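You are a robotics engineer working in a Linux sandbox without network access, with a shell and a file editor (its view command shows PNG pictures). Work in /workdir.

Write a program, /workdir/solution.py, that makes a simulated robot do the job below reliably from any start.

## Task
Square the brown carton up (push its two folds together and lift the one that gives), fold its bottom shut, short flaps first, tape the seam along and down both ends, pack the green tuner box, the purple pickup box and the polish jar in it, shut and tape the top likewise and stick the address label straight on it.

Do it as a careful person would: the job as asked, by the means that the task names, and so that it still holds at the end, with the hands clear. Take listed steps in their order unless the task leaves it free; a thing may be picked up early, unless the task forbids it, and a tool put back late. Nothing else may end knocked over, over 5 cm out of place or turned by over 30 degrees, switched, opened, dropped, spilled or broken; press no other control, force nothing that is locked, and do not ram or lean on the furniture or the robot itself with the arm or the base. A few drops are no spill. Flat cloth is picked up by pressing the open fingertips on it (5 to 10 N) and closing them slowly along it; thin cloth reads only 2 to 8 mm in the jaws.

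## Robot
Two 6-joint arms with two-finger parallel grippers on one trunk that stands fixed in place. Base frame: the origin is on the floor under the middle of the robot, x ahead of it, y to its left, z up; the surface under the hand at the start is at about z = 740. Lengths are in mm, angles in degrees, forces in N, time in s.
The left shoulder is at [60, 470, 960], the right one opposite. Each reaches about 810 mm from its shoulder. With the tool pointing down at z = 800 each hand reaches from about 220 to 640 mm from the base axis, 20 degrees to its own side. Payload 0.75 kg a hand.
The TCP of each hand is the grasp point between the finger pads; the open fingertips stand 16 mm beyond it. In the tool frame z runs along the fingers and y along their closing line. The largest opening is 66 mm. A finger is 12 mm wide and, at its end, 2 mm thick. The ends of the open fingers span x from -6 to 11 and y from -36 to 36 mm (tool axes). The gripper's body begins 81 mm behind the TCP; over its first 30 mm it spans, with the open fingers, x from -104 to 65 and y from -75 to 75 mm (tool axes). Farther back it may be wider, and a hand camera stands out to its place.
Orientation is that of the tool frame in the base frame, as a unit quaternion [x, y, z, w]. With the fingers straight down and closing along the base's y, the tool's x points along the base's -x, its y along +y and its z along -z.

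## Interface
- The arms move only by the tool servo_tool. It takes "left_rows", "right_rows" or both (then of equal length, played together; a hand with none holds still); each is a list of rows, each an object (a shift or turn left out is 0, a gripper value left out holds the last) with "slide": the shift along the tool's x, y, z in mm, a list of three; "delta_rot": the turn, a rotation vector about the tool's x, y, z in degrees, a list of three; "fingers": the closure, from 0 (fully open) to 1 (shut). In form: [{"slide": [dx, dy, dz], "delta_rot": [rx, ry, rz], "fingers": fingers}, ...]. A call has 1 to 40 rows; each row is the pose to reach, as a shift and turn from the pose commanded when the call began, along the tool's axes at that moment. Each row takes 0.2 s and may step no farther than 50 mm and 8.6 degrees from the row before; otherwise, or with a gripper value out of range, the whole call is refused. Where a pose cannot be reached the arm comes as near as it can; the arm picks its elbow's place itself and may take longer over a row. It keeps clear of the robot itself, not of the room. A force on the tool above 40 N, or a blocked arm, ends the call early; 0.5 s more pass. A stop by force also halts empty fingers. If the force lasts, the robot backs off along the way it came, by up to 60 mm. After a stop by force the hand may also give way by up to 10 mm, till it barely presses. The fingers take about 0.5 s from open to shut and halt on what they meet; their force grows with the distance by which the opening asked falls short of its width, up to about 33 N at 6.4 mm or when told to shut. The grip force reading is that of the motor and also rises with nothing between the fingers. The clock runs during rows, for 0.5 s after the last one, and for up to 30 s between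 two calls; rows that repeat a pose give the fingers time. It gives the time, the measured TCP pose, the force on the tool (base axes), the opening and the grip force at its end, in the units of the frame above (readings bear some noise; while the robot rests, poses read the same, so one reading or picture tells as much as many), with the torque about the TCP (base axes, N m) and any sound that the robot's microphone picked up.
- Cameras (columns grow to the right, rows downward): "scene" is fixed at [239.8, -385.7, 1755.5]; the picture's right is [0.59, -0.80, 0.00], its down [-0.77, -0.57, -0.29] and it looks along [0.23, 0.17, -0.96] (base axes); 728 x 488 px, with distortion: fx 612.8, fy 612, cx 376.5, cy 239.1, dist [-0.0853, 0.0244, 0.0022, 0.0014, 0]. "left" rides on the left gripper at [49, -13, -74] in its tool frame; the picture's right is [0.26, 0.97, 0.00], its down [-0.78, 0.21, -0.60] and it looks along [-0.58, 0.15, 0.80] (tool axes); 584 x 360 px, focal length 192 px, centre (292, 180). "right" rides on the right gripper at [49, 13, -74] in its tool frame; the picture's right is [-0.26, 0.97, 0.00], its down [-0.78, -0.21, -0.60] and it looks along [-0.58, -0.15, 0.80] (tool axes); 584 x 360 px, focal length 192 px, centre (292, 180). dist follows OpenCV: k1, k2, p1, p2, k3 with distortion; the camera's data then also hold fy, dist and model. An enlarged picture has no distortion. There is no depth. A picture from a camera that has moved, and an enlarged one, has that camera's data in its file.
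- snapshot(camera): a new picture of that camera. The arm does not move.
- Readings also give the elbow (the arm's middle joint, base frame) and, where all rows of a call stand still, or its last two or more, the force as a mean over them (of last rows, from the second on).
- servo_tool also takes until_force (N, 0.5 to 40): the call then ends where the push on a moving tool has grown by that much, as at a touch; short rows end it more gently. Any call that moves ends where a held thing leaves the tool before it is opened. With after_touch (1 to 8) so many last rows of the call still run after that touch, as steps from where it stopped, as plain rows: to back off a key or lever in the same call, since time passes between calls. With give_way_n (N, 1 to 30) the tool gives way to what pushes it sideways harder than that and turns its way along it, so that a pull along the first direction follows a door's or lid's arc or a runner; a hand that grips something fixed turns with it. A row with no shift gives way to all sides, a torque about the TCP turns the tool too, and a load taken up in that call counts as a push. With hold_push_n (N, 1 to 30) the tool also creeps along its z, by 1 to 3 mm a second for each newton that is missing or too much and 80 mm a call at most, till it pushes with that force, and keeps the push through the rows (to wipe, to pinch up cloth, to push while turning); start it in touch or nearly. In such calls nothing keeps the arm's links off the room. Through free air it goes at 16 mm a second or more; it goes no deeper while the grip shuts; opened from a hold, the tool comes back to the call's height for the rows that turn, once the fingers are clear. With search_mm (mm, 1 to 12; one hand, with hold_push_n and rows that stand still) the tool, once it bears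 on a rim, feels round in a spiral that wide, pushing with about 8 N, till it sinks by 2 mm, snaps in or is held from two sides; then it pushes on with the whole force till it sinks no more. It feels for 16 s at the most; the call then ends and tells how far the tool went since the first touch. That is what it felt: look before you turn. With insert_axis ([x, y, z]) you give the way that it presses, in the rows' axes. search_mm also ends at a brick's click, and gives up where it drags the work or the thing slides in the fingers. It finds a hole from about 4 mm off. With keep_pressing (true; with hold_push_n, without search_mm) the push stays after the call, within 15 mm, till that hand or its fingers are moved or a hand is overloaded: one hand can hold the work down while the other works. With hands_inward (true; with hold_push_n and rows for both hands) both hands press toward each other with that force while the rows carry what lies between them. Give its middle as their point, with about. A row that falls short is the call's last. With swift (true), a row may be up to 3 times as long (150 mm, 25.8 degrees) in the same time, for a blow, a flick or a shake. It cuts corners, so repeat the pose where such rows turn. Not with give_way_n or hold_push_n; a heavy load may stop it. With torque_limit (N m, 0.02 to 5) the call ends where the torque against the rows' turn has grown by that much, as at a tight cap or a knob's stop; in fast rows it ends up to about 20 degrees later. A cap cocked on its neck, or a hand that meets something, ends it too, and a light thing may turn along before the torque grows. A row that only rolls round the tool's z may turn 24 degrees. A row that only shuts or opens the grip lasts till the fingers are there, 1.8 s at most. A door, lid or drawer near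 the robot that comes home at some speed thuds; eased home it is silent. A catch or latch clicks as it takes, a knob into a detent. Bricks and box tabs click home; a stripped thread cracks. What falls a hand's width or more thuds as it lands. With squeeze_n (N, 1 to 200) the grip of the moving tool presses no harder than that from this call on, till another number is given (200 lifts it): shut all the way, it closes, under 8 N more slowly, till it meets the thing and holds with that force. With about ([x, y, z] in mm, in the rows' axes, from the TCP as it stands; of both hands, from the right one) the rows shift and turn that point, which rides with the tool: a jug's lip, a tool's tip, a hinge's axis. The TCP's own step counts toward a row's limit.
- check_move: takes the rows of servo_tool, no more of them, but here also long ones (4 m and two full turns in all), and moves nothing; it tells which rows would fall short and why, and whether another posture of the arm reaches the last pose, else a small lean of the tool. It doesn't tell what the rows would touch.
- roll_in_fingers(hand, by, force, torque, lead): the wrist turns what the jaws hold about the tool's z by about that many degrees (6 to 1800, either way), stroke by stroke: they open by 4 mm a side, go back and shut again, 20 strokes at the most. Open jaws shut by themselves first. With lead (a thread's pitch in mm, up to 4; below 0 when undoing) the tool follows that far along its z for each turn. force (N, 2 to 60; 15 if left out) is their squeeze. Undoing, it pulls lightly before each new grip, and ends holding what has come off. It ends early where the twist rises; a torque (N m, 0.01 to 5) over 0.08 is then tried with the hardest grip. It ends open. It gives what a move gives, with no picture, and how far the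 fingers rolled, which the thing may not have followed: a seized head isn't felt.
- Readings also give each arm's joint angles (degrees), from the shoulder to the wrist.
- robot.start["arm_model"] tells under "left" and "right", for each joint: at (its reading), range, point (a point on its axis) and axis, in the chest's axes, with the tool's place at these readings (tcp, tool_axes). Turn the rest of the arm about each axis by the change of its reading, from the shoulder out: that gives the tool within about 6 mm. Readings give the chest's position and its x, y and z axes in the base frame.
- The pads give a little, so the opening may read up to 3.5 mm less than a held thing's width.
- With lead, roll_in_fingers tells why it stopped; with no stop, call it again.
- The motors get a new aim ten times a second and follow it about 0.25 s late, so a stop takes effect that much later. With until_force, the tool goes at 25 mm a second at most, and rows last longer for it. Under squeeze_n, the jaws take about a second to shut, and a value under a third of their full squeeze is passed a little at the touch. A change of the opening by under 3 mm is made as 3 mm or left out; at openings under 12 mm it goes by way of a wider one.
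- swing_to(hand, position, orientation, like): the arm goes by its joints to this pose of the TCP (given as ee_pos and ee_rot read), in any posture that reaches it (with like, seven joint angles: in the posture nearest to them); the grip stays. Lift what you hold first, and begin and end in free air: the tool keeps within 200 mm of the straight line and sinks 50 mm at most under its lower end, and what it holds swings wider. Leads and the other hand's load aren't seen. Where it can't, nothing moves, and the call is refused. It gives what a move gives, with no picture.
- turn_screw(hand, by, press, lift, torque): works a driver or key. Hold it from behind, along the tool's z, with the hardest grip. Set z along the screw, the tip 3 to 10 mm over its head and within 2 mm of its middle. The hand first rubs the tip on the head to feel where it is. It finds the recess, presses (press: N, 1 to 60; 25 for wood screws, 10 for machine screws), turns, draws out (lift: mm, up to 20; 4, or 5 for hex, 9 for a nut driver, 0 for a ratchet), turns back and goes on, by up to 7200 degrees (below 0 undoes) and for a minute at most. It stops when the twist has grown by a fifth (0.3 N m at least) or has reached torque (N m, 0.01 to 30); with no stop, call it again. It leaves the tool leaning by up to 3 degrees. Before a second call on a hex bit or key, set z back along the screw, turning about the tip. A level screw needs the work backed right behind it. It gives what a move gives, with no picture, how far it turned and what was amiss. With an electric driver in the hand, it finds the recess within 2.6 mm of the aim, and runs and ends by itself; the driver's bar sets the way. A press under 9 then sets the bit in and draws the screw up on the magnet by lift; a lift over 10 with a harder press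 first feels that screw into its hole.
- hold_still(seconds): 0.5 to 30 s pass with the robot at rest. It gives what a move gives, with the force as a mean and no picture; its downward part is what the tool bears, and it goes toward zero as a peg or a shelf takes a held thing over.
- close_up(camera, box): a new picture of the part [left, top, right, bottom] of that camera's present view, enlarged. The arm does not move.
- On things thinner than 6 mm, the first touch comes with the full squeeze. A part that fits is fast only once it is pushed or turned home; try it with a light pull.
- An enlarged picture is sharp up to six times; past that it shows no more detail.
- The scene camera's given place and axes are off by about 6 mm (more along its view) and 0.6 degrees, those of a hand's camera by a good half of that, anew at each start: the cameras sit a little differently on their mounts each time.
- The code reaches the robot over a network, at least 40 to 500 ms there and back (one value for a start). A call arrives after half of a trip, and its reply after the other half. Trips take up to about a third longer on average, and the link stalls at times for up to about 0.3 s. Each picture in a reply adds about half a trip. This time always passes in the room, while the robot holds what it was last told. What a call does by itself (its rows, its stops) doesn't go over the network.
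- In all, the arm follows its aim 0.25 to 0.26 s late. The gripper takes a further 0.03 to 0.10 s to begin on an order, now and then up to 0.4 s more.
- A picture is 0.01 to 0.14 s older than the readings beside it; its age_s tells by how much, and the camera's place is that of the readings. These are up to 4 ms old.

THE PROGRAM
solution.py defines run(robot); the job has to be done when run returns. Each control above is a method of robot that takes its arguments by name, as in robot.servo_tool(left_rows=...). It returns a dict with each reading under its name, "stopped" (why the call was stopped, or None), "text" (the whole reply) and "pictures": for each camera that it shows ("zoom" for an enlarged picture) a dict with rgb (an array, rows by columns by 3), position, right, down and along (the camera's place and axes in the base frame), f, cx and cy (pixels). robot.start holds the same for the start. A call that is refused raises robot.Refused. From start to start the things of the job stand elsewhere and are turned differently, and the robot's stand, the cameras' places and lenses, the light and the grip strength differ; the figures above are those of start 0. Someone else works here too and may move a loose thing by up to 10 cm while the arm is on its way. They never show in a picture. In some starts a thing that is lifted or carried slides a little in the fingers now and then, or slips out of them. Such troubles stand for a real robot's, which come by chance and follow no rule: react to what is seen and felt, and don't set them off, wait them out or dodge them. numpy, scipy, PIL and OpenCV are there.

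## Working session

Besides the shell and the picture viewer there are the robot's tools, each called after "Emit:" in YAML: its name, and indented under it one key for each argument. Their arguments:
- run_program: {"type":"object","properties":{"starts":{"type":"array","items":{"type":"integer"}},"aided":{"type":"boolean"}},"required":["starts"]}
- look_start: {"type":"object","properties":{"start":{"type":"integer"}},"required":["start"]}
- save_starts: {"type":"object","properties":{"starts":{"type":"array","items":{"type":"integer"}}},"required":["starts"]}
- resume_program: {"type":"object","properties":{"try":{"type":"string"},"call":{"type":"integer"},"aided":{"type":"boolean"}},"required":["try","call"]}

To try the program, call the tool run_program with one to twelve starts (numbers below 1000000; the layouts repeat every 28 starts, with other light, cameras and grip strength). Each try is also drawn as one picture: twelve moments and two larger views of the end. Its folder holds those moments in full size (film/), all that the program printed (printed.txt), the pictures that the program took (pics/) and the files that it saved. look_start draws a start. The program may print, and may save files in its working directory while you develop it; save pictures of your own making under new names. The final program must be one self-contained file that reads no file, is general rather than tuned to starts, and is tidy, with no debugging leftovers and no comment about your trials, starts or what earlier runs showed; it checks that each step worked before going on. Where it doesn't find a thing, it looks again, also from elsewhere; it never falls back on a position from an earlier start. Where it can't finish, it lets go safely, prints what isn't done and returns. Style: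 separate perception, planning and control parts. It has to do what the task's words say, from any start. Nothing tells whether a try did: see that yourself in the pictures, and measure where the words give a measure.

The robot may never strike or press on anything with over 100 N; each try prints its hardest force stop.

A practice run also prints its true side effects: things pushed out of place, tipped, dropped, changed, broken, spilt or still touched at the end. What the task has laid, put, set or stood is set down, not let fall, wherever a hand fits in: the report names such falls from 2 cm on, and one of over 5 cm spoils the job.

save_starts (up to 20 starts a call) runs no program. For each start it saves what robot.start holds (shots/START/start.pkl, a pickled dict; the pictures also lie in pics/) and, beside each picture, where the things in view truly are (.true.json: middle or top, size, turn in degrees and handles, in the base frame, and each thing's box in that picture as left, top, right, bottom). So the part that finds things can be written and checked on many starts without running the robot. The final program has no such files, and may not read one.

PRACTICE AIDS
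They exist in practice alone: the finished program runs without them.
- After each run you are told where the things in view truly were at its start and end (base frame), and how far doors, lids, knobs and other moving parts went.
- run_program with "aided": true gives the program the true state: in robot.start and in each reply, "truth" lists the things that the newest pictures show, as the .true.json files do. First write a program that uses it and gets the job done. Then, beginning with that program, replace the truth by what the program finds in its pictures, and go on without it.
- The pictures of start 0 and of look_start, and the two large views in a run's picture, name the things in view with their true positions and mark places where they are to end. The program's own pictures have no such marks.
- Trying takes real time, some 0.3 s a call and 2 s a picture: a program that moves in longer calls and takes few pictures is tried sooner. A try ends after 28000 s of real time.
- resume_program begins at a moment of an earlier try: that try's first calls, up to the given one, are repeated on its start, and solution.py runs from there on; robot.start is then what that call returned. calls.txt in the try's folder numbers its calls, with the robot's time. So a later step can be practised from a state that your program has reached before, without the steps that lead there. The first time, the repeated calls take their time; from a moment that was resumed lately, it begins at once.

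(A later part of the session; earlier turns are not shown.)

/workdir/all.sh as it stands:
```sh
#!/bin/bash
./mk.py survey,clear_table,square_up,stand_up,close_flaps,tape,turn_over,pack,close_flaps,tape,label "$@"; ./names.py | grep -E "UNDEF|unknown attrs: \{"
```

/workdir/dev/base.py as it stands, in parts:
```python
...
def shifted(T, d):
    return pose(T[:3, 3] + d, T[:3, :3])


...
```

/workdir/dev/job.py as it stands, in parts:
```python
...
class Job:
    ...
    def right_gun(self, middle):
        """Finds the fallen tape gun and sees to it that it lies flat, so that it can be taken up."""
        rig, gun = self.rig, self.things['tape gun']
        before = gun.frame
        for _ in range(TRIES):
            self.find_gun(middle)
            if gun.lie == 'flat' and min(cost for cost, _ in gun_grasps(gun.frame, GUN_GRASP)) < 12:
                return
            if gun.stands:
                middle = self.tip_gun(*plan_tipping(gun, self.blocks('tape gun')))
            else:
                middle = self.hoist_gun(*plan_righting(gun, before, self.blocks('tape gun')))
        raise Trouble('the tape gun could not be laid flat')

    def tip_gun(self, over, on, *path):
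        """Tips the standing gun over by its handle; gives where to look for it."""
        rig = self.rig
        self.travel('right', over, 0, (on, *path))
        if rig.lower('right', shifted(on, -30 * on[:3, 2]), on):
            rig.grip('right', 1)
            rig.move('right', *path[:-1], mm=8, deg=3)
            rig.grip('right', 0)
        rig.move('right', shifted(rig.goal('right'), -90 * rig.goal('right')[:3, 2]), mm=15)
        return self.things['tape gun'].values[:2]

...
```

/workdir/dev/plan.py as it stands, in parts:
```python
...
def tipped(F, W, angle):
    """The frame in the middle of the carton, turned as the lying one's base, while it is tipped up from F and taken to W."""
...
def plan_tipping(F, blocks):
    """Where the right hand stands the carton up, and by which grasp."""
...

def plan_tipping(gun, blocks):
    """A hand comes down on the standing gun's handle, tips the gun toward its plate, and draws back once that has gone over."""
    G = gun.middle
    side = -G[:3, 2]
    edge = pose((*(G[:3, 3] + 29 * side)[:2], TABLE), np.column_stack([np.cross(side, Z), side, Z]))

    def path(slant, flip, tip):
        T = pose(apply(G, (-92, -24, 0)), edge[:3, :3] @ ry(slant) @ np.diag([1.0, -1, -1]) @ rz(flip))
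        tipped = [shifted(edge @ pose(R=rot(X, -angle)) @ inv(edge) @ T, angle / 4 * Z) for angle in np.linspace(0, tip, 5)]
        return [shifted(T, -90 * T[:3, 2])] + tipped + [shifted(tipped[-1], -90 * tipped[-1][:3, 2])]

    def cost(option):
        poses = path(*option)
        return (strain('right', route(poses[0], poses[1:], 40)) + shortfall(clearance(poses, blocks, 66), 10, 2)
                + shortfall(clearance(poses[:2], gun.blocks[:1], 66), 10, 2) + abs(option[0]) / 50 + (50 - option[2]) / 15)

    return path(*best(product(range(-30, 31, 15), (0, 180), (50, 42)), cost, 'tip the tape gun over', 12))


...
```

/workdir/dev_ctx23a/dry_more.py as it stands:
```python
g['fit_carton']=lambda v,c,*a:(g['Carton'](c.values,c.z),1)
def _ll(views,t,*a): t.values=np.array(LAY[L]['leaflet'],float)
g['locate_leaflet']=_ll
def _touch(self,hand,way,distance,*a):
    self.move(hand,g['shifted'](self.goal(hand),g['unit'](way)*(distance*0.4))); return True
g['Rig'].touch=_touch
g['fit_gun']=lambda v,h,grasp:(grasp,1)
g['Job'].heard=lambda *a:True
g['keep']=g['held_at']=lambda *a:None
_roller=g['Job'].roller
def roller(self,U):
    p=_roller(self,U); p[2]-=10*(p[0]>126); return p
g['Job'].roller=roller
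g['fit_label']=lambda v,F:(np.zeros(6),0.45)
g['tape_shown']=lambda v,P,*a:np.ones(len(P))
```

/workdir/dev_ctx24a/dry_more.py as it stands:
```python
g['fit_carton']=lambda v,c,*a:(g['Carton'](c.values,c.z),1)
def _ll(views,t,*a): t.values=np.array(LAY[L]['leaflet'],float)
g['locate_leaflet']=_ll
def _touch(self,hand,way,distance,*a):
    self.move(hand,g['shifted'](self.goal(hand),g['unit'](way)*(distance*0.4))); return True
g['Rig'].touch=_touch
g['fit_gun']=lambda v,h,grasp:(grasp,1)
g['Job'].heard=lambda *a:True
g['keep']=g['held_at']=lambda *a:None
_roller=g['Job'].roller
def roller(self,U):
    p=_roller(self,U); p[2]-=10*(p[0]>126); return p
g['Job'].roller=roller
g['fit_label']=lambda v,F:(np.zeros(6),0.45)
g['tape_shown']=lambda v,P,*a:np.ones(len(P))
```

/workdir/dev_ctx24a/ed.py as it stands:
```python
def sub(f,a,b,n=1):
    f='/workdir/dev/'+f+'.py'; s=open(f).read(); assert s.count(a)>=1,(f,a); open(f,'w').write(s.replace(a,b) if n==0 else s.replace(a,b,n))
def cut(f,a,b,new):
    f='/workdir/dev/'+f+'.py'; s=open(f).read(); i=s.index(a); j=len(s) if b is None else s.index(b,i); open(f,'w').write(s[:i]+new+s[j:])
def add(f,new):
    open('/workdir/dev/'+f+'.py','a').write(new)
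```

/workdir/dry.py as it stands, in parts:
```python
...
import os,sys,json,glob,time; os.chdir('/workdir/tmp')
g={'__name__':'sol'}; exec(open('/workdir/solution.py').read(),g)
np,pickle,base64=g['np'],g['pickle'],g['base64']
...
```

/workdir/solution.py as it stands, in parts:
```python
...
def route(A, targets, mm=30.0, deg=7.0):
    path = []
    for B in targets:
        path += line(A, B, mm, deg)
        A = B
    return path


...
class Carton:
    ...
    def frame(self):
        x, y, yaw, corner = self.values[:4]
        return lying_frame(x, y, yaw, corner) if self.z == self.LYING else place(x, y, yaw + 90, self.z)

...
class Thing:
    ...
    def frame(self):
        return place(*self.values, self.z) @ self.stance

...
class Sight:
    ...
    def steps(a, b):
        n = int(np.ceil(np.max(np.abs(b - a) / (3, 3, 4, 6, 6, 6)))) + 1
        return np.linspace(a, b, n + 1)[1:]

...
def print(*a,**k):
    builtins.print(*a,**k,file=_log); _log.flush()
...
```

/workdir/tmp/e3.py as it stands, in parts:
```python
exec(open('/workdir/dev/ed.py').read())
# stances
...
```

```bash
cd /workdir; cp -r dev dev_ctx25a; cat dev/main.py; for f in base shape eye find geo plan job; do echo "--- $f: $(wc -l < dev/$f.py)"; grep -E "^(class|def) " dev/$f.py | sed -E 's/^(class|def) ([A-Za-z_]+).*/\2/' | tr '\n' ' '; echo; done; grep -n "#" dev/{base,shape,eye,find,geo,plan,job,main}.py | cut -c1-200
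```

```text
STEPS = [(Job.survey, 'finding the things'), (Job.clear_table, 'making room'), (Job.square_up, 'squaring the carton up'),
         (Job.stand_up, 'standing it up'), (Job.close_flaps, 'folding its bottom shut'), (Job.tape, 'taping its bottom'),
         (Job.turn_over, 'turning it over'), (Job.pack, 'packing'), (Job.close_flaps, 'folding its top shut'),
         (Job.tape, 'taping its top'), (Job.label, 'sticking the label on')]


def run(robot):
    job = Job(robot)
    for i, (step, _) in enumerate(STEPS):
        try:
            step(job)
        except (Trouble, ValueError, robot.Refused) as trouble:
            job.flaws.append('%s (%s)' % (', '.join(words for _, words in STEPS[i:]), trouble))
            try:
                job.let_go()
            except (Trouble, robot.Refused) as other:
                job.flaws.append('letting go (%s)' % other)
            break
    print('Not done: ' + '; '.join(job.flaws) if job.flaws else 'The carton is packed, taped and labelled.')
--- base: 378
vec unit rot rotvec from_rotvec pose inv apply shifted aim blend gap rz ry links forward postures margin posture line Trouble follow nearest torques refined Arm Rig route 
--- shape: 185
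lattice cuboid cylinder place heading wrapped wall_frames hinge_height carton_solids lying_frame Carton finger_points hand_points Block standing_block column arm_blocks direction level leaning 
--- eye: 210
hull sample View between Optics Model fit 
--- find: 270
fingertip_parts Thing Item Gun things_of_the_job search locate locate_leaflet shown_area locate_fallen locate_tumbled search_carton fit_carton fit_gun fit_label tape_shown tape_is_whole Sight 
--- geo: 86
clearance ease way_round looking bearing shortfall strain best 
--- plan: 651
grasps_of item_points way_up above pick_cost plan_drawing jaws_level stop_pose notch_pose lying edge_points room_for stop_cost overbend_cost squarings plan_flat plan_sliding plan_swivelling tipped tipping_pose tipping_path standing plan_tipping fingertip_pose reaching on_flap flap_pose fold_stages flap_block short_fold_cost spreading body_block crease_torque lever_pose left_push low_pinch back_flap_path back_flap_cost high_pinch front_flap_path front_flap_cost plan_spreading holding_cost pin_path plan_pin plan_high_pinch gun_grasps plan_gun plan_laying plan_tipping swinging plan_righting gun_pose gun_path bent_strain tape_cost pressing_cost plan_steadying plan_work carrying turning_over carrying_path plan_turning wall_blocks packed_frame packing_path packing_cost packings label_pose peeling_path laying_path label_place plan_label plan_dabbing 
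--- job: 1060
Job 
dev/eye.py:4:# Tests of a colour: weights on log(red/green), log(blue/green) and log(green), each less the table's; the values for 'not' and 'surely'.
dev/plan.py:225:# From a pinch to pressing a long flap flat, in rows of the flap's angle, the hand's turn and the opening.
dev/plan.py:350:# The roller's way by the seam, in rows of x, z, the handle's lean, and the push along x and z.
dev/plan.py:362:# Where else to look for a tape gun that has rolled away.
dev/plan.py:365:# The way of the handle's tail as the gun swings up about its nose: how far forward and how far up it is.
```

```bash
cd /workdir; python3 - <<'E'
exec(open('/workdir/dev/ed.py').read())
sub('plan',"def plan_tipping(gun, blocks):","def plan_toppling(gun, blocks):")
sub('plan',"""        tipped = [shifted(edge""","""        going = [shifted(edge""")
sub('plan',"""+ tipped + [shifted(tipped[-1], -90 * tipped[-1][:3, 2])]""","""+ going + [shifted(going[-1], -90 * going[-1][:3, 2])]""")
sub('job',"self.tip_gun(*plan_tipping(gun,","self.topple_gun(*plan_toppling(gun,")
sub('job',"def tip_gun(","def topple_gun(")
E
grep -n "plan_tipping\|plan_toppling" dev/{plan,job}.py | cut -c1-140; sed -n 14,60p dev/base.py; grep -n "^class Trouble" -A3 dev/base.py; grep -n "^class Arm" dev/base.py; sed -n '/^def route/,$p' dev/base.py; sed -n '/^def follow/,/^class Arm/p' dev/base.py; sed -n 1,30p dev/job.py; sed -n 1,20p dev/eye.py
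```

```text
dev/plan.py:162:def plan_tipping(F, blocks):
dev/plan.py:398:def plan_toppling(gun, blocks):
dev/job.py:376:            hand, (spot, grasp) = 'right', plan_tipping(self.carton.base, self.blocks('carton'))
dev/job.py:679:                middle = self.topple_gun(*plan_toppling(gun, self.blocks('tape gun')))


def vec(*a):
    return np.array(a, float)


def unit(v):
    v = np.asarray(v, float)
    return v / np.linalg.norm(v)


def rot(axis, deg):
    return Rotation.from_rotvec(unit(axis) * np.radians(deg)).as_matrix()


def rotvec(R):
    return np.degrees(Rotation.from_matrix(R).as_rotvec())


def from_rotvec(v):
    return Rotation.from_rotvec(np.radians(v)).as_matrix()


def pose(p=(0, 0, 0), R=None):
    T = np.eye(4)
    T[:3, 3] = p
    if R is not None:
        T[:3, :3] = R
    return T


def inv(T):
    return pose(-T[:3, :3].T @ T[:3, 3], T[:3, :3].T)


def apply(T, P):
    return np.asarray(P, float) @ T[:3, :3].T + T[:3, 3]


def shifted(T, d):
    return pose(T[:3, 3] + d, T[:3, :3])


def aim(along, closing):
    """Tool axes with the fingers along one direction and the jaws' line nearest to another."""
    z = unit(along)
    y = unit(np.asarray(closing, float) - z * np.dot(closing, z))
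145:class Trouble(Exception):
146-    """A step that did not work."""
147-
148-
204:class Arm:
def route(A, targets, mm=30.0, deg=7.0):
    path = []
    for B in targets:
        path += line(A, B, mm, deg)
        A = B
    return path
def follow(hand, path, q):
    """The joint angles along a path for an arm that begins at q; None where it is out of reach."""
    out = []
    for T in path:
        qs = postures(hand, T)
        if not qs:
            return None
        q = min(qs, key=lambda c: np.abs(c - q)[3:].sum())
        out.append(q)
    return np.array(out)


def nearest(hand, T, q):
    """The joint angles, not far from q, that give a pose; where it is just out of reach, those that come nearest to it."""
    low, high = np.maximum(LOW + 0.3, (-180, -180, 17, -180, -180, -180)), HIGH - 0.3
    exact = min(postures(hand, T), key=lambda c: np.abs(c - q)[3:].sum(), default=None)
    if exact is not None and (exact >= low).all() and (exact <= high).all() and np.abs(exact - q).max() < 90:
        return exact

    def miss(v):
        D = inv(T) @ forward(hand, v)
        return np.concatenate([apply(D, (0, 0, 16)) - (0, 0, 16), 3 * rotvec(D[:3, :3]), 0.02 * (v - q)])

    found = least_squares(miss, np.clip(q, low + 0.1, high - 0.1), bounds=(low, high), max_nfev=30)
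    if np.linalg.norm(found.fun[:6]) > 60:
        raise Trouble('the %s hand cannot reach' % hand)
    return found.x


STIFFNESS = vec(2.5, 5.0, 4.0, 1.0, 1.5, 0.5)


def torques(hand, q, loads):
    """Joint torques in N m from forces, each given as (link, point in the link's frame, force)."""
    frames, s = links(hand, q), SIDE[hand]
    upper, fore, wrist, tool = frames
    axes = np.array([-s * Z, upper[:3, 1], upper[:3, 1], -s * fore[:3, 2], wrist[:3, 1], -s * tool[:3, 2]])
    points = np.array([F[:3, 3] for F in (upper, upper, fore, wrist, wrist, tool)])
    total = np.zeros(6)
    for link, point, force in loads:
        n = (2, 4, 5, 6)[link]
        total[:n] += (axes * np.cross(apply(frames[link], point) - points, force)).sum(1)[:n] / 1000
    return total


WEIGHTS = [(0, (20, 0, 205), -7.75 * Z), (1, (0, 0, 186), -7.16 * Z), (2, (0, 0, 46), -1.13 * Z), (3, (-5, 0, -90), -5.89 * Z)]


def refined(hand, q, position):
    """Joint readings, made to agree with the finer reading of the hand's position."""
    p = forward(hand, q)[:3, 3]
    J = np.column_stack([(forward(hand, q + 0.1 * e)[:3, 3] - p) / 0.1 for e in np.eye(6)])
    return q + J.T @ np.linalg.solve(J @ J.T + np.eye(3), np.asarray(position, float) - p)


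class Arm:
OVERVIEWS = {'left': [((440, 150), -30, 65, 480), ((430, -230), -75, 48, 600), ((430, -230), -50, 45, 520, -50),
                      ((430, -230), -100, 42, 570, 40), ((430, -230), -75, 45, 520, 150), ((430, -120), -50, 65, 480, -110)],
             'right': [((430, -230), 20, 60, 520), ((430, -230), 75, 45, 520), ((430, -230), -15, 48, 480, -20),
                       ((430, -230), 40, 75, 470, -60), ((430, -230), 50, 52, 470, 140), ((440, -560), -10, 65, 480)]}
REGIONS = {'flat carton': ((430, -140), (200, 220)), 'tape gun': ((480, -570), (220, 260)), 'label feeder': ((570, 110), (220, 230)),
           'leaflet': ((690, -170), (150, 220))}
TRIES = 5
SQUEEZE = 13.0
STORE = ((10, -82), (10, 0), (10, 82))


class Job:
    """The steps of the job, and what is known between them."""

    def __init__(self, robot):
        self.rig = Rig(robot)
        self.sight = Sight(self.rig)
        self.things = dict(things_of_the_job(), carton=Carton())
        self.fixed = [Block(pose((600, 0, 780)), (900, 2400, 100)), Block(pose((760, -150, 880)), (400, 700, 280))]
        self.held, self.taken, self.lost = dict.fromkeys(HANDS), dict.fromkeys(HANDS), None
        self.busy, self.views, self.flaws, self.on_gun = [], [], [], GUN_GRASP

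    @property
    def carton(self):
        return self.things['carton']

    def blocks(self, *without):
        return self.fixed + [b for name, t in self.things.items() if t.values is not None and name not in without for b in t.blocks]

    def travel(self, hand, T, fingers=None, then=(), without=()):
ERRORS = {'left': vec(1.5, 1, 1, 3, 3, 3, 2.5, 2.5, 5, 0.3, 0.3, 0.3), 'scene': vec(5, 5, 12, 0.6, 0.6, 0.6)}
ERRORS['right'] = ERRORS['left']

# Tests of a colour: weights on log(red/green), log(blue/green) and log(green), each less the table's; the values for 'not' and 'surely'.
COLOURS = {'brown': [((1, -1, 0), 0.07, 0.33)], 'red': [((1, 0.3, 0), 0.3, 0.7)], 'dark': [((0, 0.5, -1), 0.2, 0.7)],
           'white': [((-0.5, 0.5, 1), 0.05, 0.45)],
           'green tuner box': [((-1, -0.3, 0), 0.1, 0.3), (Y, -0.7, -0.45)],
           'purple pickup box': [((1.3, 1, 0), 0.14, 0.36), (X, -0.02, 0.06), (Y, 0.02, 0.1)],
           'polish jar': [((-1.2, -1, 0), 0.2, 0.6), (X, -0.16, -0.05)]}


def hull(points):
    return cv2.convexHull(points.astype(np.float32), returnPoints=False).ravel()


def sample(image, px, outside=0.0):
    px = px.astype(np.float32).reshape(len(px), -1, 2)
    return cv2.remap(image, px[..., 0], px[..., 1], cv2.INTER_LINEAR, borderMode=cv2.BORDER_CONSTANT, borderValue=outside)
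```

```bash
cd /workdir; cat > final.py <<'E'
#!/usr/bin/env python3
"""final.py -> solution.py without the development part"""
part={a:open('/workdir/dev/'+a+'.py').read() for a in 'base shape eye find geo plan job main'.split()}
base=part['base']; a,b,c=base.index('HANDS = '),base.index('class Arm:'),base.index('def route(')
DOC='''"""Sets up a flat carton, tapes its bottom, packs it, tapes its top and labels it.

The file has five parts: models of the robot and the things, perception, planning, control of the arms, and the job's steps.
Lengths are in mm, angles in degrees and forces in N. A pose is a 4 x 4 matrix in the base frame.
"""
'''
def head(t): return '# %s\n# %s\n# %s\n'%('-'*120,t,'-'*120)
def join(*ps): return '\n\n'.join(p.strip('\n')+'\n' for p in ps)
def section(t,*ps):
    body=join(*ps)
    return head(t)+('\n\n' if body.startswith(('def ','class ')) else '\n')+body
src=join(DOC+base[:a],
  section("Models: poses, the arms' kinematics, and the shapes of the hands and the things",base[a:b],base[c:],part['shape']),
  section('Perception: pictures, colours, and models fitted to their edges',part['eye'],part['find']),
  section('Planning: places, grasps and ways that the arms can reach and that keep clear',part['geo'],part['plan']),
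  section('Control: driving the soft arms by true poses',base[b:c]),
  section('The job: its steps, each with its check',part['job'],part['main']))
open('/workdir/solution.py','w').write(src)
compile(src,'solution.py','exec')
print(len(src.split('\n')),'lines')
E
./all.sh; (time ./dry.py 5) 2>&1 | tail -8 | cut -c1-200; ./final.py; ./names.py; head -24 solution.py; python3 -c "
import importlib.util
s=importlib.util.spec_from_file_location('s','/workdir/solution.py'); m=importlib.util.module_from_spec(s); s.loader.exec_module(m); print('imports')"; awk 'length>150' solution.py | wc -l; cp solution.py final_115.py
```

```text
dry ok 5 t=957 cpu 59

real	0m59.809s
user	0m58.154s
sys	0m0.202s
2902 lines
unused: run
unused methods: 
unknown attrs: set()
twice: {'ERRORS'}
"""Sets up a flat carton, tapes its bottom, packs it, tapes its top and labels it.

The file has five parts: models of the robot and the things, perception, planning, control of the arms, and the job's steps.
Lengths are in mm, angles in degrees and forces in N. A pose is a 4 x 4 matrix in the base frame.
"""
import copy
import re
from itertools import accumulate, product

import numpy as np
import cv2
from scipy.optimize import least_squares
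from scipy.spatial.transform import Rotation


# ------------------------------------------------------------------------------------------------------------------------
# Models: poses, the arms' kinematics, and the shapes of the hands and the things
# ------------------------------------------------------------------------------------------------------------------------

HANDS = ('left', 'right')
SIDE = {'left': 1.0, 'right': -1.0}
TABLE = 740.0
X, Y, Z = np.eye(3)

imports
11
```

Emit:
run_program:
  starts: [401,402,403,404,405,406,407,408,409,410,411,412]

```text
start 401: the program ran to its end; ended at 1062 s after 585 calls; force stops 0; side effects: none; picture: runs/115_start401/film.png
truly, at the start (base frame, mm): green tuner box middle [419.0, 119.0, 757.0], turned -80.0 degrees; brown carton inside top [440.0, -117.0, 828.0], turned -101.0 degrees; purple pickup box middle [321.0, 153.0, 759.0], turned 137.0 degrees; polish jar middle [367.0, 254.0, 761.0], turned 178.0 degrees; address label middle [516.0, 75.0, 815.0], turned -90.0 degrees; brown carton front bottom flap middle [392.0, -108.0, 742.0], turned to 0.0 degrees (shut 90.0, open 0.0); brown carton left bottom flap middle [402.0, -74.0, 749.0], turned to 0.0 degrees (shut 90.0, open 0.0); brown carton back bottom flap middle [360.0, -275.0, 752.0], turned to 0.0 degrees (shut 90.0, open 0.0); brown carton left wall middle [490.0, -91.0, 749.0], turned to 2.0 degrees (shut 90.0, open 0.0); brown carton right bottom flap middle [357.0, -310.0, 745.0], turned to -0.0 degrees (shut 90.0, open 0.0); brown carton back wall middle [452.0, -292.0, 752.0], turned to 178.0 degrees (shut 90.0, open 0.0); label feeder middle [576.0, 75.0, 777.0], turned -90.0 degrees; brown carton right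 wall middle [445.0, -327.0, 745.0], turned to 2.0 degrees (shut 90.0, open 0.0); brown carton left top flap middle [579.0, -108.0, 749.0], turned to 0.0 degrees (shut 90.0, open 0.0); brown carton front top flap middle [576.0, -143.0, 742.0], turned to 0.0 degrees (shut 90.0, open 0.0); brown carton back top flap middle [544.0, -310.0, 752.0], turned to 0.0 degrees (shut 90.0, open 0.0)
truly, at the end (base frame, mm): brown carton middle [507.0, -159.0, 792.0], turned -53.0 degrees; address label middle [464.0, -174.0, 845.0], turned -146.0 degrees; brown carton left top flap middle [389.0, -148.0, 839.0], turned to 90.0 degrees (shut 90.0, open 0.0); brown carton right top flap middle [486.0, -272.0, 839.0], turned to 90.0 degrees (shut 90.0, open 0.0); brown carton left wall middle [363.0, -113.0, 792.0], turned to 91.1 degrees (shut 90.0, open 0.0); red tape gun middle [478.0, -601.0, 769.0], turned 3.0 degrees; brown carton back top flap middle [401.0, -235.0, 843.0], turned to 90.0 degrees (shut 90.0, open 0.0); label feeder middle [576.0, 75.0, 777.0], turned -90.0 degrees; brown carton front top flap middle [473.0, -185.0, 843.0], turned to 90.3 degrees (shut 90.0, open 0.0); brown carton right wall middle [511.0, -307.0, 792.0], turned to 91.1 degrees (shut 90.0, open 0.0); brown carton back wall middle [367.0, -262.0, 792.0], turned to 88.9 degrees (shut 90.0, open 0.0)
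truly, parts that move: brown carton front bottom flap turns from 90 (shut) to 0 (open) degrees: 0 at the start, -0.3 to 90.3 on the way, 90 at the end; brown carton left bottom flap turns from 90 (shut) to 0 (open) degrees: 0 at the start, -0.5 to 113.1 on the way, 89.7 at the end; brown carton back bottom flap turns from 90 (shut) to 0 (open) degrees: 0 at the start, -2.3 to 90.3 on the way, 90 at the end; brown carton left wall turns from 90 (shut) to 0 (open) degrees: 2 at the start, 2 to 135 on the way, 91.1 at the end; brown carton right bottom flap turns from 90 (shut) to 0 (open) degrees: -0 at the start, -2.5 to 107.5 on the way, 89.7 at the end; brown carton back wall turns from 90 (shut) to 0 (open) degrees: 178 at the start, 45 to 178 on the way, 88.9 at the end; brown carton right wall turns from 90 (shut) to 0 (open) degrees: 2 at the start, 2 to 135 on the way, 91.1 at the end; brown carton left top flap turns from 90 (shut) to 0 (open) degrees: 0 at the start, -0.4 to 102.5 on the way, 90 at the end
The carton is packed, taped and labelled.

start 402: the program ran to its end; ended at 1133 s after 586 calls; force stops 0; side effects: none; picture: runs/115_start402/film.png
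truly, at the start (base frame, mm): brown carton middle [427.0, -159.0, 742.0], turned -72.0 degrees; green tuner box middle [531.0, 81.0, 757.0], turned -4.0 degrees; brown carton inside top [385.0, -173.0, 828.0], turned -72.0 degrees; purple pickup box middle [401.0, 140.0, 759.0], turned 166.0 degrees; polish jar middle [440.0, 247.0, 761.0], turned 124.0 degrees; address label middle [507.0, 205.0, 815.0], turned -96.0 degrees; brown carton left bottom flap middle [331.0, -154.0, 749.0], turned to 0.0 degrees (shut 90.0, open 0.0); brown carton front bottom flap middle [338.0, -189.0, 742.0], turned to 0.0 degrees (shut 90.0, open 0.0); label feeder middle [567.0, 199.0, 777.0], turned -96.0 degrees; brown carton left wall middle [416.0, -126.0, 749.0], turned to 2.0 degrees (shut 90.0, open 0.0); brown carton left top flap middle [502.0, -98.0, 749.0], turned to 0.0 degrees (shut 90.0, open 0.0); brown carton back bottom flap middle [392.0, -350.0, 752.0], turned to 0.0 degrees (shut 90.0, open 0.0); brown carton back wall middle [481.0, -320.0, 752.0], turned to 178.0 degrees (shut 90.0, open 0.0); brown carton front top flap middle [517.0, -130.0, 742.0], turned to 0.0 degrees (shut 90.0, open 0.0); brown carton right bottom flap middle [407.0, -382.0, 745.0], turned to -0.0 degrees (shut 90.0, open 0.0); brown carton right wall middle [492.0, -354.0, 745.0], turned to 2.0 degrees (shut 90.0, open 0.0)
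truly, at the end (base frame, mm): brown carton middle [505.0, -147.0, 792.0], turned -51.0 degrees; address label middle [469.0, -173.0, 845.0], turned -141.0 degrees; brown carton left top flap middle [385.0, -138.0, 839.0], turned to 89.9 degrees (shut 90.0, open 0.0); brown carton left wall middle [359.0, -104.0, 792.0], turned to 91.9 degrees (shut 90.0, open 0.0); brown carton right top flap middle [486.0, -259.0, 839.0], turned to 89.9 degrees (shut 90.0, open 0.0); brown carton back top flap middle [400.0, -224.0, 843.0], turned to 90.0 degrees (shut 90.0, open 0.0); brown carton front top flap middle [471.0, -174.0, 843.0], turned to 90.2 degrees (shut 90.0, open 0.0); brown carton right wall middle [512.0, -294.0, 792.0], turned to 91.9 degrees (shut 90.0, open 0.0); red tape gun middle [558.0, -513.0, 769.0], turned -21.0 degrees; label feeder middle [567.0, 199.0, 777.0], turned -96.0 degrees; brown carton back wall middle [366.0, -251.0, 792.0], turned to 88.1 degrees (shut 90.0, open 0.0); brown carton back bottom flap middle [400.0, -224.0, 742.0], turned to 90.0 degrees (shut 90.0, open 0.0)
truly, parts that move: brown carton left bottom flap turns from 90 (shut) to 0 (open) degrees: 0 at the start, 0 to 124.4 on the way, 89.7 at the end; brown carton front bottom flap turns from 90 (shut) to 0 (open) degrees: 0 at the start, -1.6 to 90.3 on the way, 90 at the end; brown carton left wall turns from 90 (shut) to 0 (open) degrees: 2 at the start, 2 to 135 on the way, 91.9 at the end; brown carton left top flap turns from 90 (shut) to 0 (open) degrees: 0 at the start, 0 to 102.5 on the way, 89.9 at the end; brown carton back bottom flap turns from 90 (shut) to 0 (open) degrees: 0 at the start, -2 to 90.3 on the way, 90 at the end; brown carton back wall turns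 from 90 (shut) to 0 (open) degrees: 178 at the start, 45 to 178 on the way, 88.1 at the end; brown carton front top flap turns from 90 (shut) to 0 (open) degrees: 0 at the start, -1.3 to 90.3 on the way, 90.2 at the end; brown carton right bottom flap turns from 90 (shut) to 0 (open) degrees: -0 at the start, -2.4 to 107 on the way, 89.7 at the end
The carton is packed, taped and labelled.

start 403: the program ran to its end; ended at 1068 s after 588 calls; force stops 0; side effects: none; picture: runs/115_start403/film.png
truly, at the start (base frame, mm): brown carton middle [445.0, -15.0, 742.0], turned -90.0 degrees; green tuner box middle [423.0, 272.0, 757.0], turned 80.0 degrees; brown carton inside top [400.0, -15.0, 828.0], turned -90.0 degrees; purple pickup box middle [306.0, 156.0, 759.0], turned -14.0 degrees; polish jar middle [314.0, 400.0, 761.0], turned 41.0 degrees; address label middle [516.0, 225.0, 815.0], turned -90.0 degrees; brown carton left bottom flap middle [355.0, 20.0, 749.0], turned to 0.0 degrees (shut 90.0, open 0.0); brown carton front bottom flap middle [351.0, -15.0, 742.0], turned to 0.0 degrees (shut 90.0, open 0.0); label feeder middle [576.0, 225.0, 777.0], turned -90.0 degrees; brown carton left wall middle [445.0, 20.0, 749.0], turned to 2.0 degrees (shut 90.0, open 0.0); brown carton back bottom flap middle [351.0, -185.0, 752.0], turned to 0.0 degrees (shut 90.0, open 0.0); brown carton back wall middle [445.0, -185.0, 752.0], turned to 178.0 degrees (shut 90.0, open 0.0); brown carton left top flap middle [535.0, 20.0, 749.0], turned to 0.0 degrees (shut 90.0, open 0.0); brown carton front top flap middle [539.0, -15.0, 742.0], turned to 0.0 degrees (shut 90.0, open 0.0); brown carton right bottom flap middle [355.0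, -220.0, 745.0], turned to -0.0 degrees (shut 90.0, open 0.0); brown carton right wall middle [445.0, -220.0, 745.0], turned to 2.0 degrees (shut 90.0, open 0.0)
truly, at the end (base frame, mm): brown carton middle [500.0, -157.0, 792.0], turned -55.0 degrees; address label middle [461.0, -181.0, 845.0], turned -145.0 degrees; brown carton left top flap middle [381.0, -140.0, 839.0], turned to 89.9 degrees (shut 90.0, open 0.0); red tape gun middle [474.0, -454.0, 769.0], turned 18.0 degrees; brown carton right top flap middle [472.0, -268.0, 839.0], turned to 89.9 degrees (shut 90.0, open 0.0); brown carton left wall middle [358.0, -104.0, 792.0], turned to 91.9 degrees (shut 90.0, open 0.0); brown carton back top flap middle [389.0, -226.0, 843.0], turned to 90.0 degrees (shut 90.0, open 0.0); brown carton front top flap middle [464.0, -182.0, 843.0], turned to 90.2 degrees (shut 90.0, open 0.0); brown carton right wall middle [496.0, -305.0, 792.0], turned to 91.9 degrees (shut 90.0, open 0.0); brown carton back wall middle [353.0, -251.0, 792.0], turned to 88.1 degrees (shut 90.0, open 0.0); label feeder middle [576.0, 225.0, 777.0], turned -90.0 degrees; brown carton back bottom flap middle [389.0, -226.0, 742.0], turned to 90.0 degrees (shut 90.0, open 0.0)
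truly, parts that move: brown carton left bottom flap turns from 90 (shut) to 0 (open) degrees: 0 at the start, 0 to 109.6 on the way, 89.7 at the end; brown carton front bottom flap turns from 90 (shut) to 0 (open) degrees: 0 at the start, -0.6 to 90.3 on the way, 90 at the end; brown carton left wall turns from 90 (shut) to 0 (open) degrees: 2 at the start, 2 to 135 on the way, 91.9 at the end; brown carton back bottom flap turns from 90 (shut) to 0 (open) degrees: 0 at the start, -1.4 to 90.3 on the way, 90 at the end; brown carton back wall turns from 90 (shut) to 0 (open) degrees: 178 at the start, 45 to 178 on the way, 88.1 at the end; brown carton left top flap turns from 90 (shut) to 0 (open) degrees: 0 at the start, 0 to 102.5 on the way, 89.9 at the end; brown carton front top flap turns from 90 (shut) to 0 (open) degrees: 0 at the start, -1.1 to 90.3 on the way, 90.2 at the end; brown carton right bottom flap turns from 90 (shut) to 0 (open) degrees: -0 at the start, -1.8 to 104.4 on the way, 89.7 at the end
The carton is packed, taped and labelled.

start 404: the program ran to its end; ended at 1113 s after 583 calls; force stops 0; side effects: none; picture: runs/115_start404/film.png
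truly, at the start (base frame, mm): green tuner box middle [304.0, 134.0, 757.0], turned -65.0 degrees; brown carton inside top [371.0, -199.0, 828.0], turned -97.0 degrees; purple pickup box middle [341.0, 10.0, 759.0], turned -11.0 degrees; polish jar middle [473.0, 264.0, 761.0], turned -149.0 degrees; address label middle [459.0, 62.0, 815.0], turned -57.0 degrees; brown carton left bottom flap middle [330.0, -158.0, 749.0], turned to 0.0 degrees (shut 90.0, open 0.0); brown carton front bottom flap middle [322.0, -193.0, 742.0], turned to 0.0 degrees (shut 90.0, open 0.0); brown carton left wall middle [419.0, -169.0, 749.0], turned to 2.0 degrees (shut 90.0, open 0.0); brown carton back bottom flap middle [301.0, -361.0, 752.0], turned to 0.0 degrees (shut 90.0, open 0.0); label feeder middle [510.0, 95.0, 777.0], turned -57.0 degrees; brown carton back wall middle [394.0, -373.0, 752.0], turned to 178.0 degrees (shut 90.0, open 0.0); brown carton left top flap middle [509.0, -180.0, 749.0], turned to 0.0 degrees (shut 90.0, open 0.0); brown carton right bottom flap middle [301.0, -397.0, 745.0], turned to -0.0 degrees (shut 90.0, open 0.0); brown carton front top flap middle [508.0, -216.0, 742.0], turned to 0.0 degrees (shut 90.0, open 0.0); brown carton right wall middle [390.0, -408.0, 745.0], turned to 2.0 degrees (shut 90.0, open 0.0); brown carton back top flap middle [487.0, -384.0, 752.0], turned to 0.0 degrees (shut 90.0, open 0.0)
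truly, at the end (base frame, mm): brown carton middle [497.0, -160.0, 792.0], turned -53.0 degrees; address label middle [448.0, -177.0, 845.0], turned -146.0 degrees; brown carton left top flap middle [378.0, -148.0, 839.0], turned to 90.0 degrees (shut 90.0, open 0.0); label feeder middle [510.0, 95.0, 777.0], turned -57.0 degrees; brown carton right top flap middle [475.0, -272.0, 839.0], turned to 90.0 degrees (shut 90.0, open 0.0); brown carton left wall middle [353.0, -113.0, 792.0], turned to 91.9 degrees (shut 90.0, open 0.0); red tape gun middle [453.0, -619.0, 769.0], turned -3.0 degrees; brown carton back top flap middle [390.0, -234.0, 843.0], turned to 90.0 degrees (shut 90.0, open 0.0); brown carton front top flap middle [463.0, -186.0, 843.0], turned to 90.3 degrees (shut 90.0, open 0.0); brown carton right wall middle [500.0, -307.0, 792.0], turned to 91.9 degrees (shut 90.0, open 0.0); brown carton back wall middle [355.0, -260.0, 792.0], turned to 88.1 degrees (shut 90.0, open 0.0); brown carton back bottom flap middle [390.0, -234.0, 742.0], turned to 90.0 degrees (shut 90.0, open 0.0)
truly, parts that move: brown carton left bottom flap turns from 90 (shut) to 0 (open) degrees: 0 at the start, -1 to 119.3 on the way, 89.7 at the end; brown carton front bottom flap turns from 90 (shut) to 0 (open) degrees: 0 at the start, -1.7 to 90.3 on the way, 90 at the end; brown carton left wall turns from 90 (shut) to 0 (open) degrees: 2 at the start, 2 to 135 on the way, 91.9 at the end; brown carton back bottom flap turns from 90 (shut) to 0 (open) degrees: 0 at the start, -1.5 to 90.3 on the way, 90 at the end; brown carton back wall turns from 90 (shut) to 0 (open) degrees: 178 at the start, 45 to 178 on the way, 88.1 at the end; brown carton left top flap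 turns from 90 (shut) to 0 (open) degrees: 0 at the start, -0.4 to 102.5 on the way, 90 at the end; brown carton right bottom flap turns from 90 (shut) to 0 (open) degrees: -0 at the start, -1 to 107.6 on the way, 89.7 at the end; brown carton front top flap turns from 90 (shut) to 0 (open) degrees: 0 at the start, -1.3 to 90.3 on the way, 90.3 at the end
The carton is packed, taped and labelled.

start 405: the program ran to its end; ended at 1102 s after 570 calls; force stops 0; side effects: none; picture: runs/115_start405/film.png
truly, at the start (base frame, mm): green tuner box middle [425.0, 165.0, 757.0], turned 52.0 degrees; brown carton inside top [450.0, -47.0, 828.0], turned -85.0 degrees; purple pickup box middle [307.0, 127.0, 759.0], turned 66.0 degrees; polish jar middle [347.0, 282.0, 761.0], turned -156.0 degrees; address label middle [538.0, 212.0, 815.0], turned -116.0 degrees; brown carton left bottom flap middle [402.0, -16.0, 749.0], turned to 0.0 degrees (shut 90.0, open 0.0); brown carton front bottom flap middle [401.0, -52.0, 742.0], turned to 0.0 degrees (shut 90.0, open 0.0); brown carton back bottom flap middle [416.0, -221.0, 752.0], turned to 0.0 degrees (shut 90.0, open 0.0); brown carton left wall middle [491.0, -8.0, 749.0], turned to 2.0 degrees (shut 90.0, open 0.0); brown carton right bottom flap middle [423.0, -256.0, 745.0], turned to -0.0 degrees (shut 90.0, open 0.0); brown carton back wall middle [510.0, -212.0, 752.0], turned to 178.0 degrees (shut 90.0, open 0.0); label feeder middle [592.0, 185.0, 777.0], turned -116.0 degrees; brown carton right wall middle [513.0, -248.0, 745.0], turned to 2.0 degrees (shut 90.0, open 0.0); brown carton left top flap middle [581.0, 0.0, 749.0], turned to 0.0 degrees (shut 90.0, open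 0.0); brown carton front top flap middle [588.0, -35.0, 742.0], turned to 0.0 degrees (shut 90.0, open 0.0)
truly, at the end (base frame, mm): brown carton middle [500.0, -160.0, 792.0], turned -56.0 degrees; address label middle [456.0, -175.0, 845.0], turned -149.0 degrees; brown carton left top flap middle [385.0, -143.0, 839.0], turned to 90.0 degrees (shut 90.0, open 0.0); brown carton right top flap middle [471.0, -274.0, 839.0], turned to 90.0 degrees (shut 90.0, open 0.0); brown carton left wall middle [360.0, -107.0, 792.0], turned to 89.5 degrees (shut 90.0, open 0.0); brown carton back top flap middle [392.0, -233.0, 843.0], turned to 90.0 degrees (shut 90.0, open 0.0); brown carton front top flap middle [464.0, -184.0, 843.0], turned to 90.2 degrees (shut 90.0, open 0.0); brown carton right wall middle [495.0, -310.0, 792.0], turned to 89.5 degrees (shut 90.0, open 0.0); red tape gun middle [543.0, -488.0, 769.0], turned 13.0 degrees; brown carton back wall middle [356.0, -257.0, 792.0], turned to 90.5 degrees (shut 90.0, open 0.0); label feeder middle [592.0, 185.0, 777.0], turned -116.0 degrees; brown carton back bottom flap middle [392.0, -233.0, 742.0], turned to 90.0 degrees (shut 90.0, open 0.0)
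truly, parts that move: brown carton left bottom flap turns from 90 (shut) to 0 (open) degrees: 0 at the start, 0 to 115.4 on the way, 89.7 at the end; brown carton front bottom flap turns from 90 (shut) to 0 (open) degrees: 0 at the start, -0.5 to 90.3 on the way, 90 at the end; brown carton back bottom flap turns from 90 (shut) to 0 (open) degrees: 0 at the start, -2.2 to 90.3 on the way, 90 at the end; brown carton left wall turns from 90 (shut) to 0 (open) degrees: 2 at the start, 2 to 134.7 on the way, 89.5 at the end; brown carton right bottom flap turns from 90 (shut) to 0 (open) degrees: -0 at the start, -2.3 to 108.3 on the way, 89.7 at the end; brown carton back wall turns from 90 (shut) to 0 (open) degrees: 178 at the start, 45.3 to 178 on the way, 90.5 at the end; brown carton right wall turns from 90 (shut) to 0 (open) degrees: 2 at the start, 2 to 134.7 on the way, 89.5 at the end; brown carton left top flap turns from 90 (shut) to 0 (open) degrees: 0 at the start, 0 to 102.5 on the way, 90 at the end
The carton is packed, taped and labelled.

start 406: the program ran to its end; ended at 1093 s after 612 calls; force stops 0; side effects: none; picture: runs/115_start406/film.png
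truly, at the start (base frame, mm): green tuner box middle [414.0, 294.0, 757.0], turned 61.0 degrees; brown carton inside top [429.0, -71.0, 828.0], turned -85.0 degrees; purple pickup box middle [332.0, 134.0, 759.0], turned 86.0 degrees; polish jar middle [414.0, 152.0, 761.0], turned 23.0 degrees; address label middle [524.0, 219.0, 815.0], turned -74.0 degrees; brown carton left bottom flap middle [381.0, -40.0, 749.0], turned to 0.0 degrees (shut 90.0, open 0.0); brown carton front bottom flap middle [380.0, -75.0, 742.0], turned to 0.0 degrees (shut 90.0, open 0.0); brown carton left wall middle [471.0, -33.0, 749.0], turned to 2.0 degrees (shut 90.0, open 0.0); brown carton back bottom flap middle [393.0, -245.0, 752.0], turned to 0.0 degrees (shut 90.0, open 0.0); brown carton right bottom flap middle [400.0, -279.0, 745.0], turned to -0.0 degrees (shut 90.0, open 0.0); brown carton back wall middle [487.0, -237.0, 752.0], turned to 178.0 degrees (shut 90.0, open 0.0); brown carton left top flap middle [560.0, -26.0, 749.0], turned to 0.0 degrees (shut 90.0, open 0.0); brown carton front top flap middle [567.0, -60.0, 742.0], turned to 0.0 degrees (shut 90.0, open 0.0); brown carton right wall middle [490.0, -272.0, 745.0], turned to 2.0 degrees (shut 90.0, open 0.0)
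truly, at the end (base frame, mm): brown carton middle [515.0, -149.0, 792.0], turned -52.0 degrees; address label middle [468.0, -166.0, 845.0], turned -144.0 degrees; brown carton left top flap middle [397.0, -140.0, 839.0], turned to 89.9 degrees (shut 90.0, open 0.0); brown carton right top flap middle [495.0, -263.0, 839.0], turned to 89.9 degrees (shut 90.0, open 0.0); brown carton left wall middle [371.0, -106.0, 792.0], turned to 90.5 degrees (shut 90.0, open 0.0); red tape gun middle [513.0, -434.0, 769.0], turned 20.0 degrees; brown carton back top flap middle [411.0, -228.0, 843.0], turned to 90.1 degrees (shut 90.0, open 0.0); brown carton front top flap middle [481.0, -175.0, 843.0], turned to 90.2 degrees (shut 90.0, open 0.0); brown carton right wall middle [521.0, -298.0, 792.0], turned to 90.5 degrees (shut 90.0, open 0.0); brown carton back wall middle [377.0, -254.0, 792.0], turned to 89.5 degrees (shut 90.0, open 0.0); label feeder middle [582.0, 236.0, 777.0], turned -74.0 degrees; brown carton back bottom flap middle [411.0, -228.0, 742.0], turned to 90.0 degrees (shut 90.0, open 0.0)
truly, parts that move: brown carton left bottom flap turns from 90 (shut) to 0 (open) degrees: 0 at the start, 0 to 121.4 on the way, 89.7 at the end; brown carton front bottom flap turns from 90 (shut) to 0 (open) degrees: 0 at the start, -1.5 to 90.3 on the way, 90 at the end; brown carton left wall turns from 90 (shut) to 0 (open) degrees: 2 at the start, 2 to 135 on the way, 90.5 at the end; brown carton back bottom flap turns from 90 (shut) to 0 (open) degrees: 0 at the start, -1.8 to 90.3 on the way, 90 at the end; brown carton right bottom flap turns from 90 (shut) to 0 (open) degrees: -0 at the start, -3.5 to 105.6 on the way, 89.7 at the end; brown carton back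 wall turns from 90 (shut) to 0 (open) degrees: 178 at the start, 45 to 178 on the way, 89.5 at the end; brown carton left top flap turns from 90 (shut) to 0 (open) degrees: 0 at the start, 0 to 102.5 on the way, 89.9 at the end; brown carton front top flap turns from 90 (shut) to 0 (open) degrees: 0 at the start, -1.6 to 90.3 on the way, 90.2 at the end
The carton is packed, taped and labelled.

start 407: the program ran to its end; ended at 1061 s after 577 calls; force stops 0; side effects: none; picture: runs/115_start407/film.png
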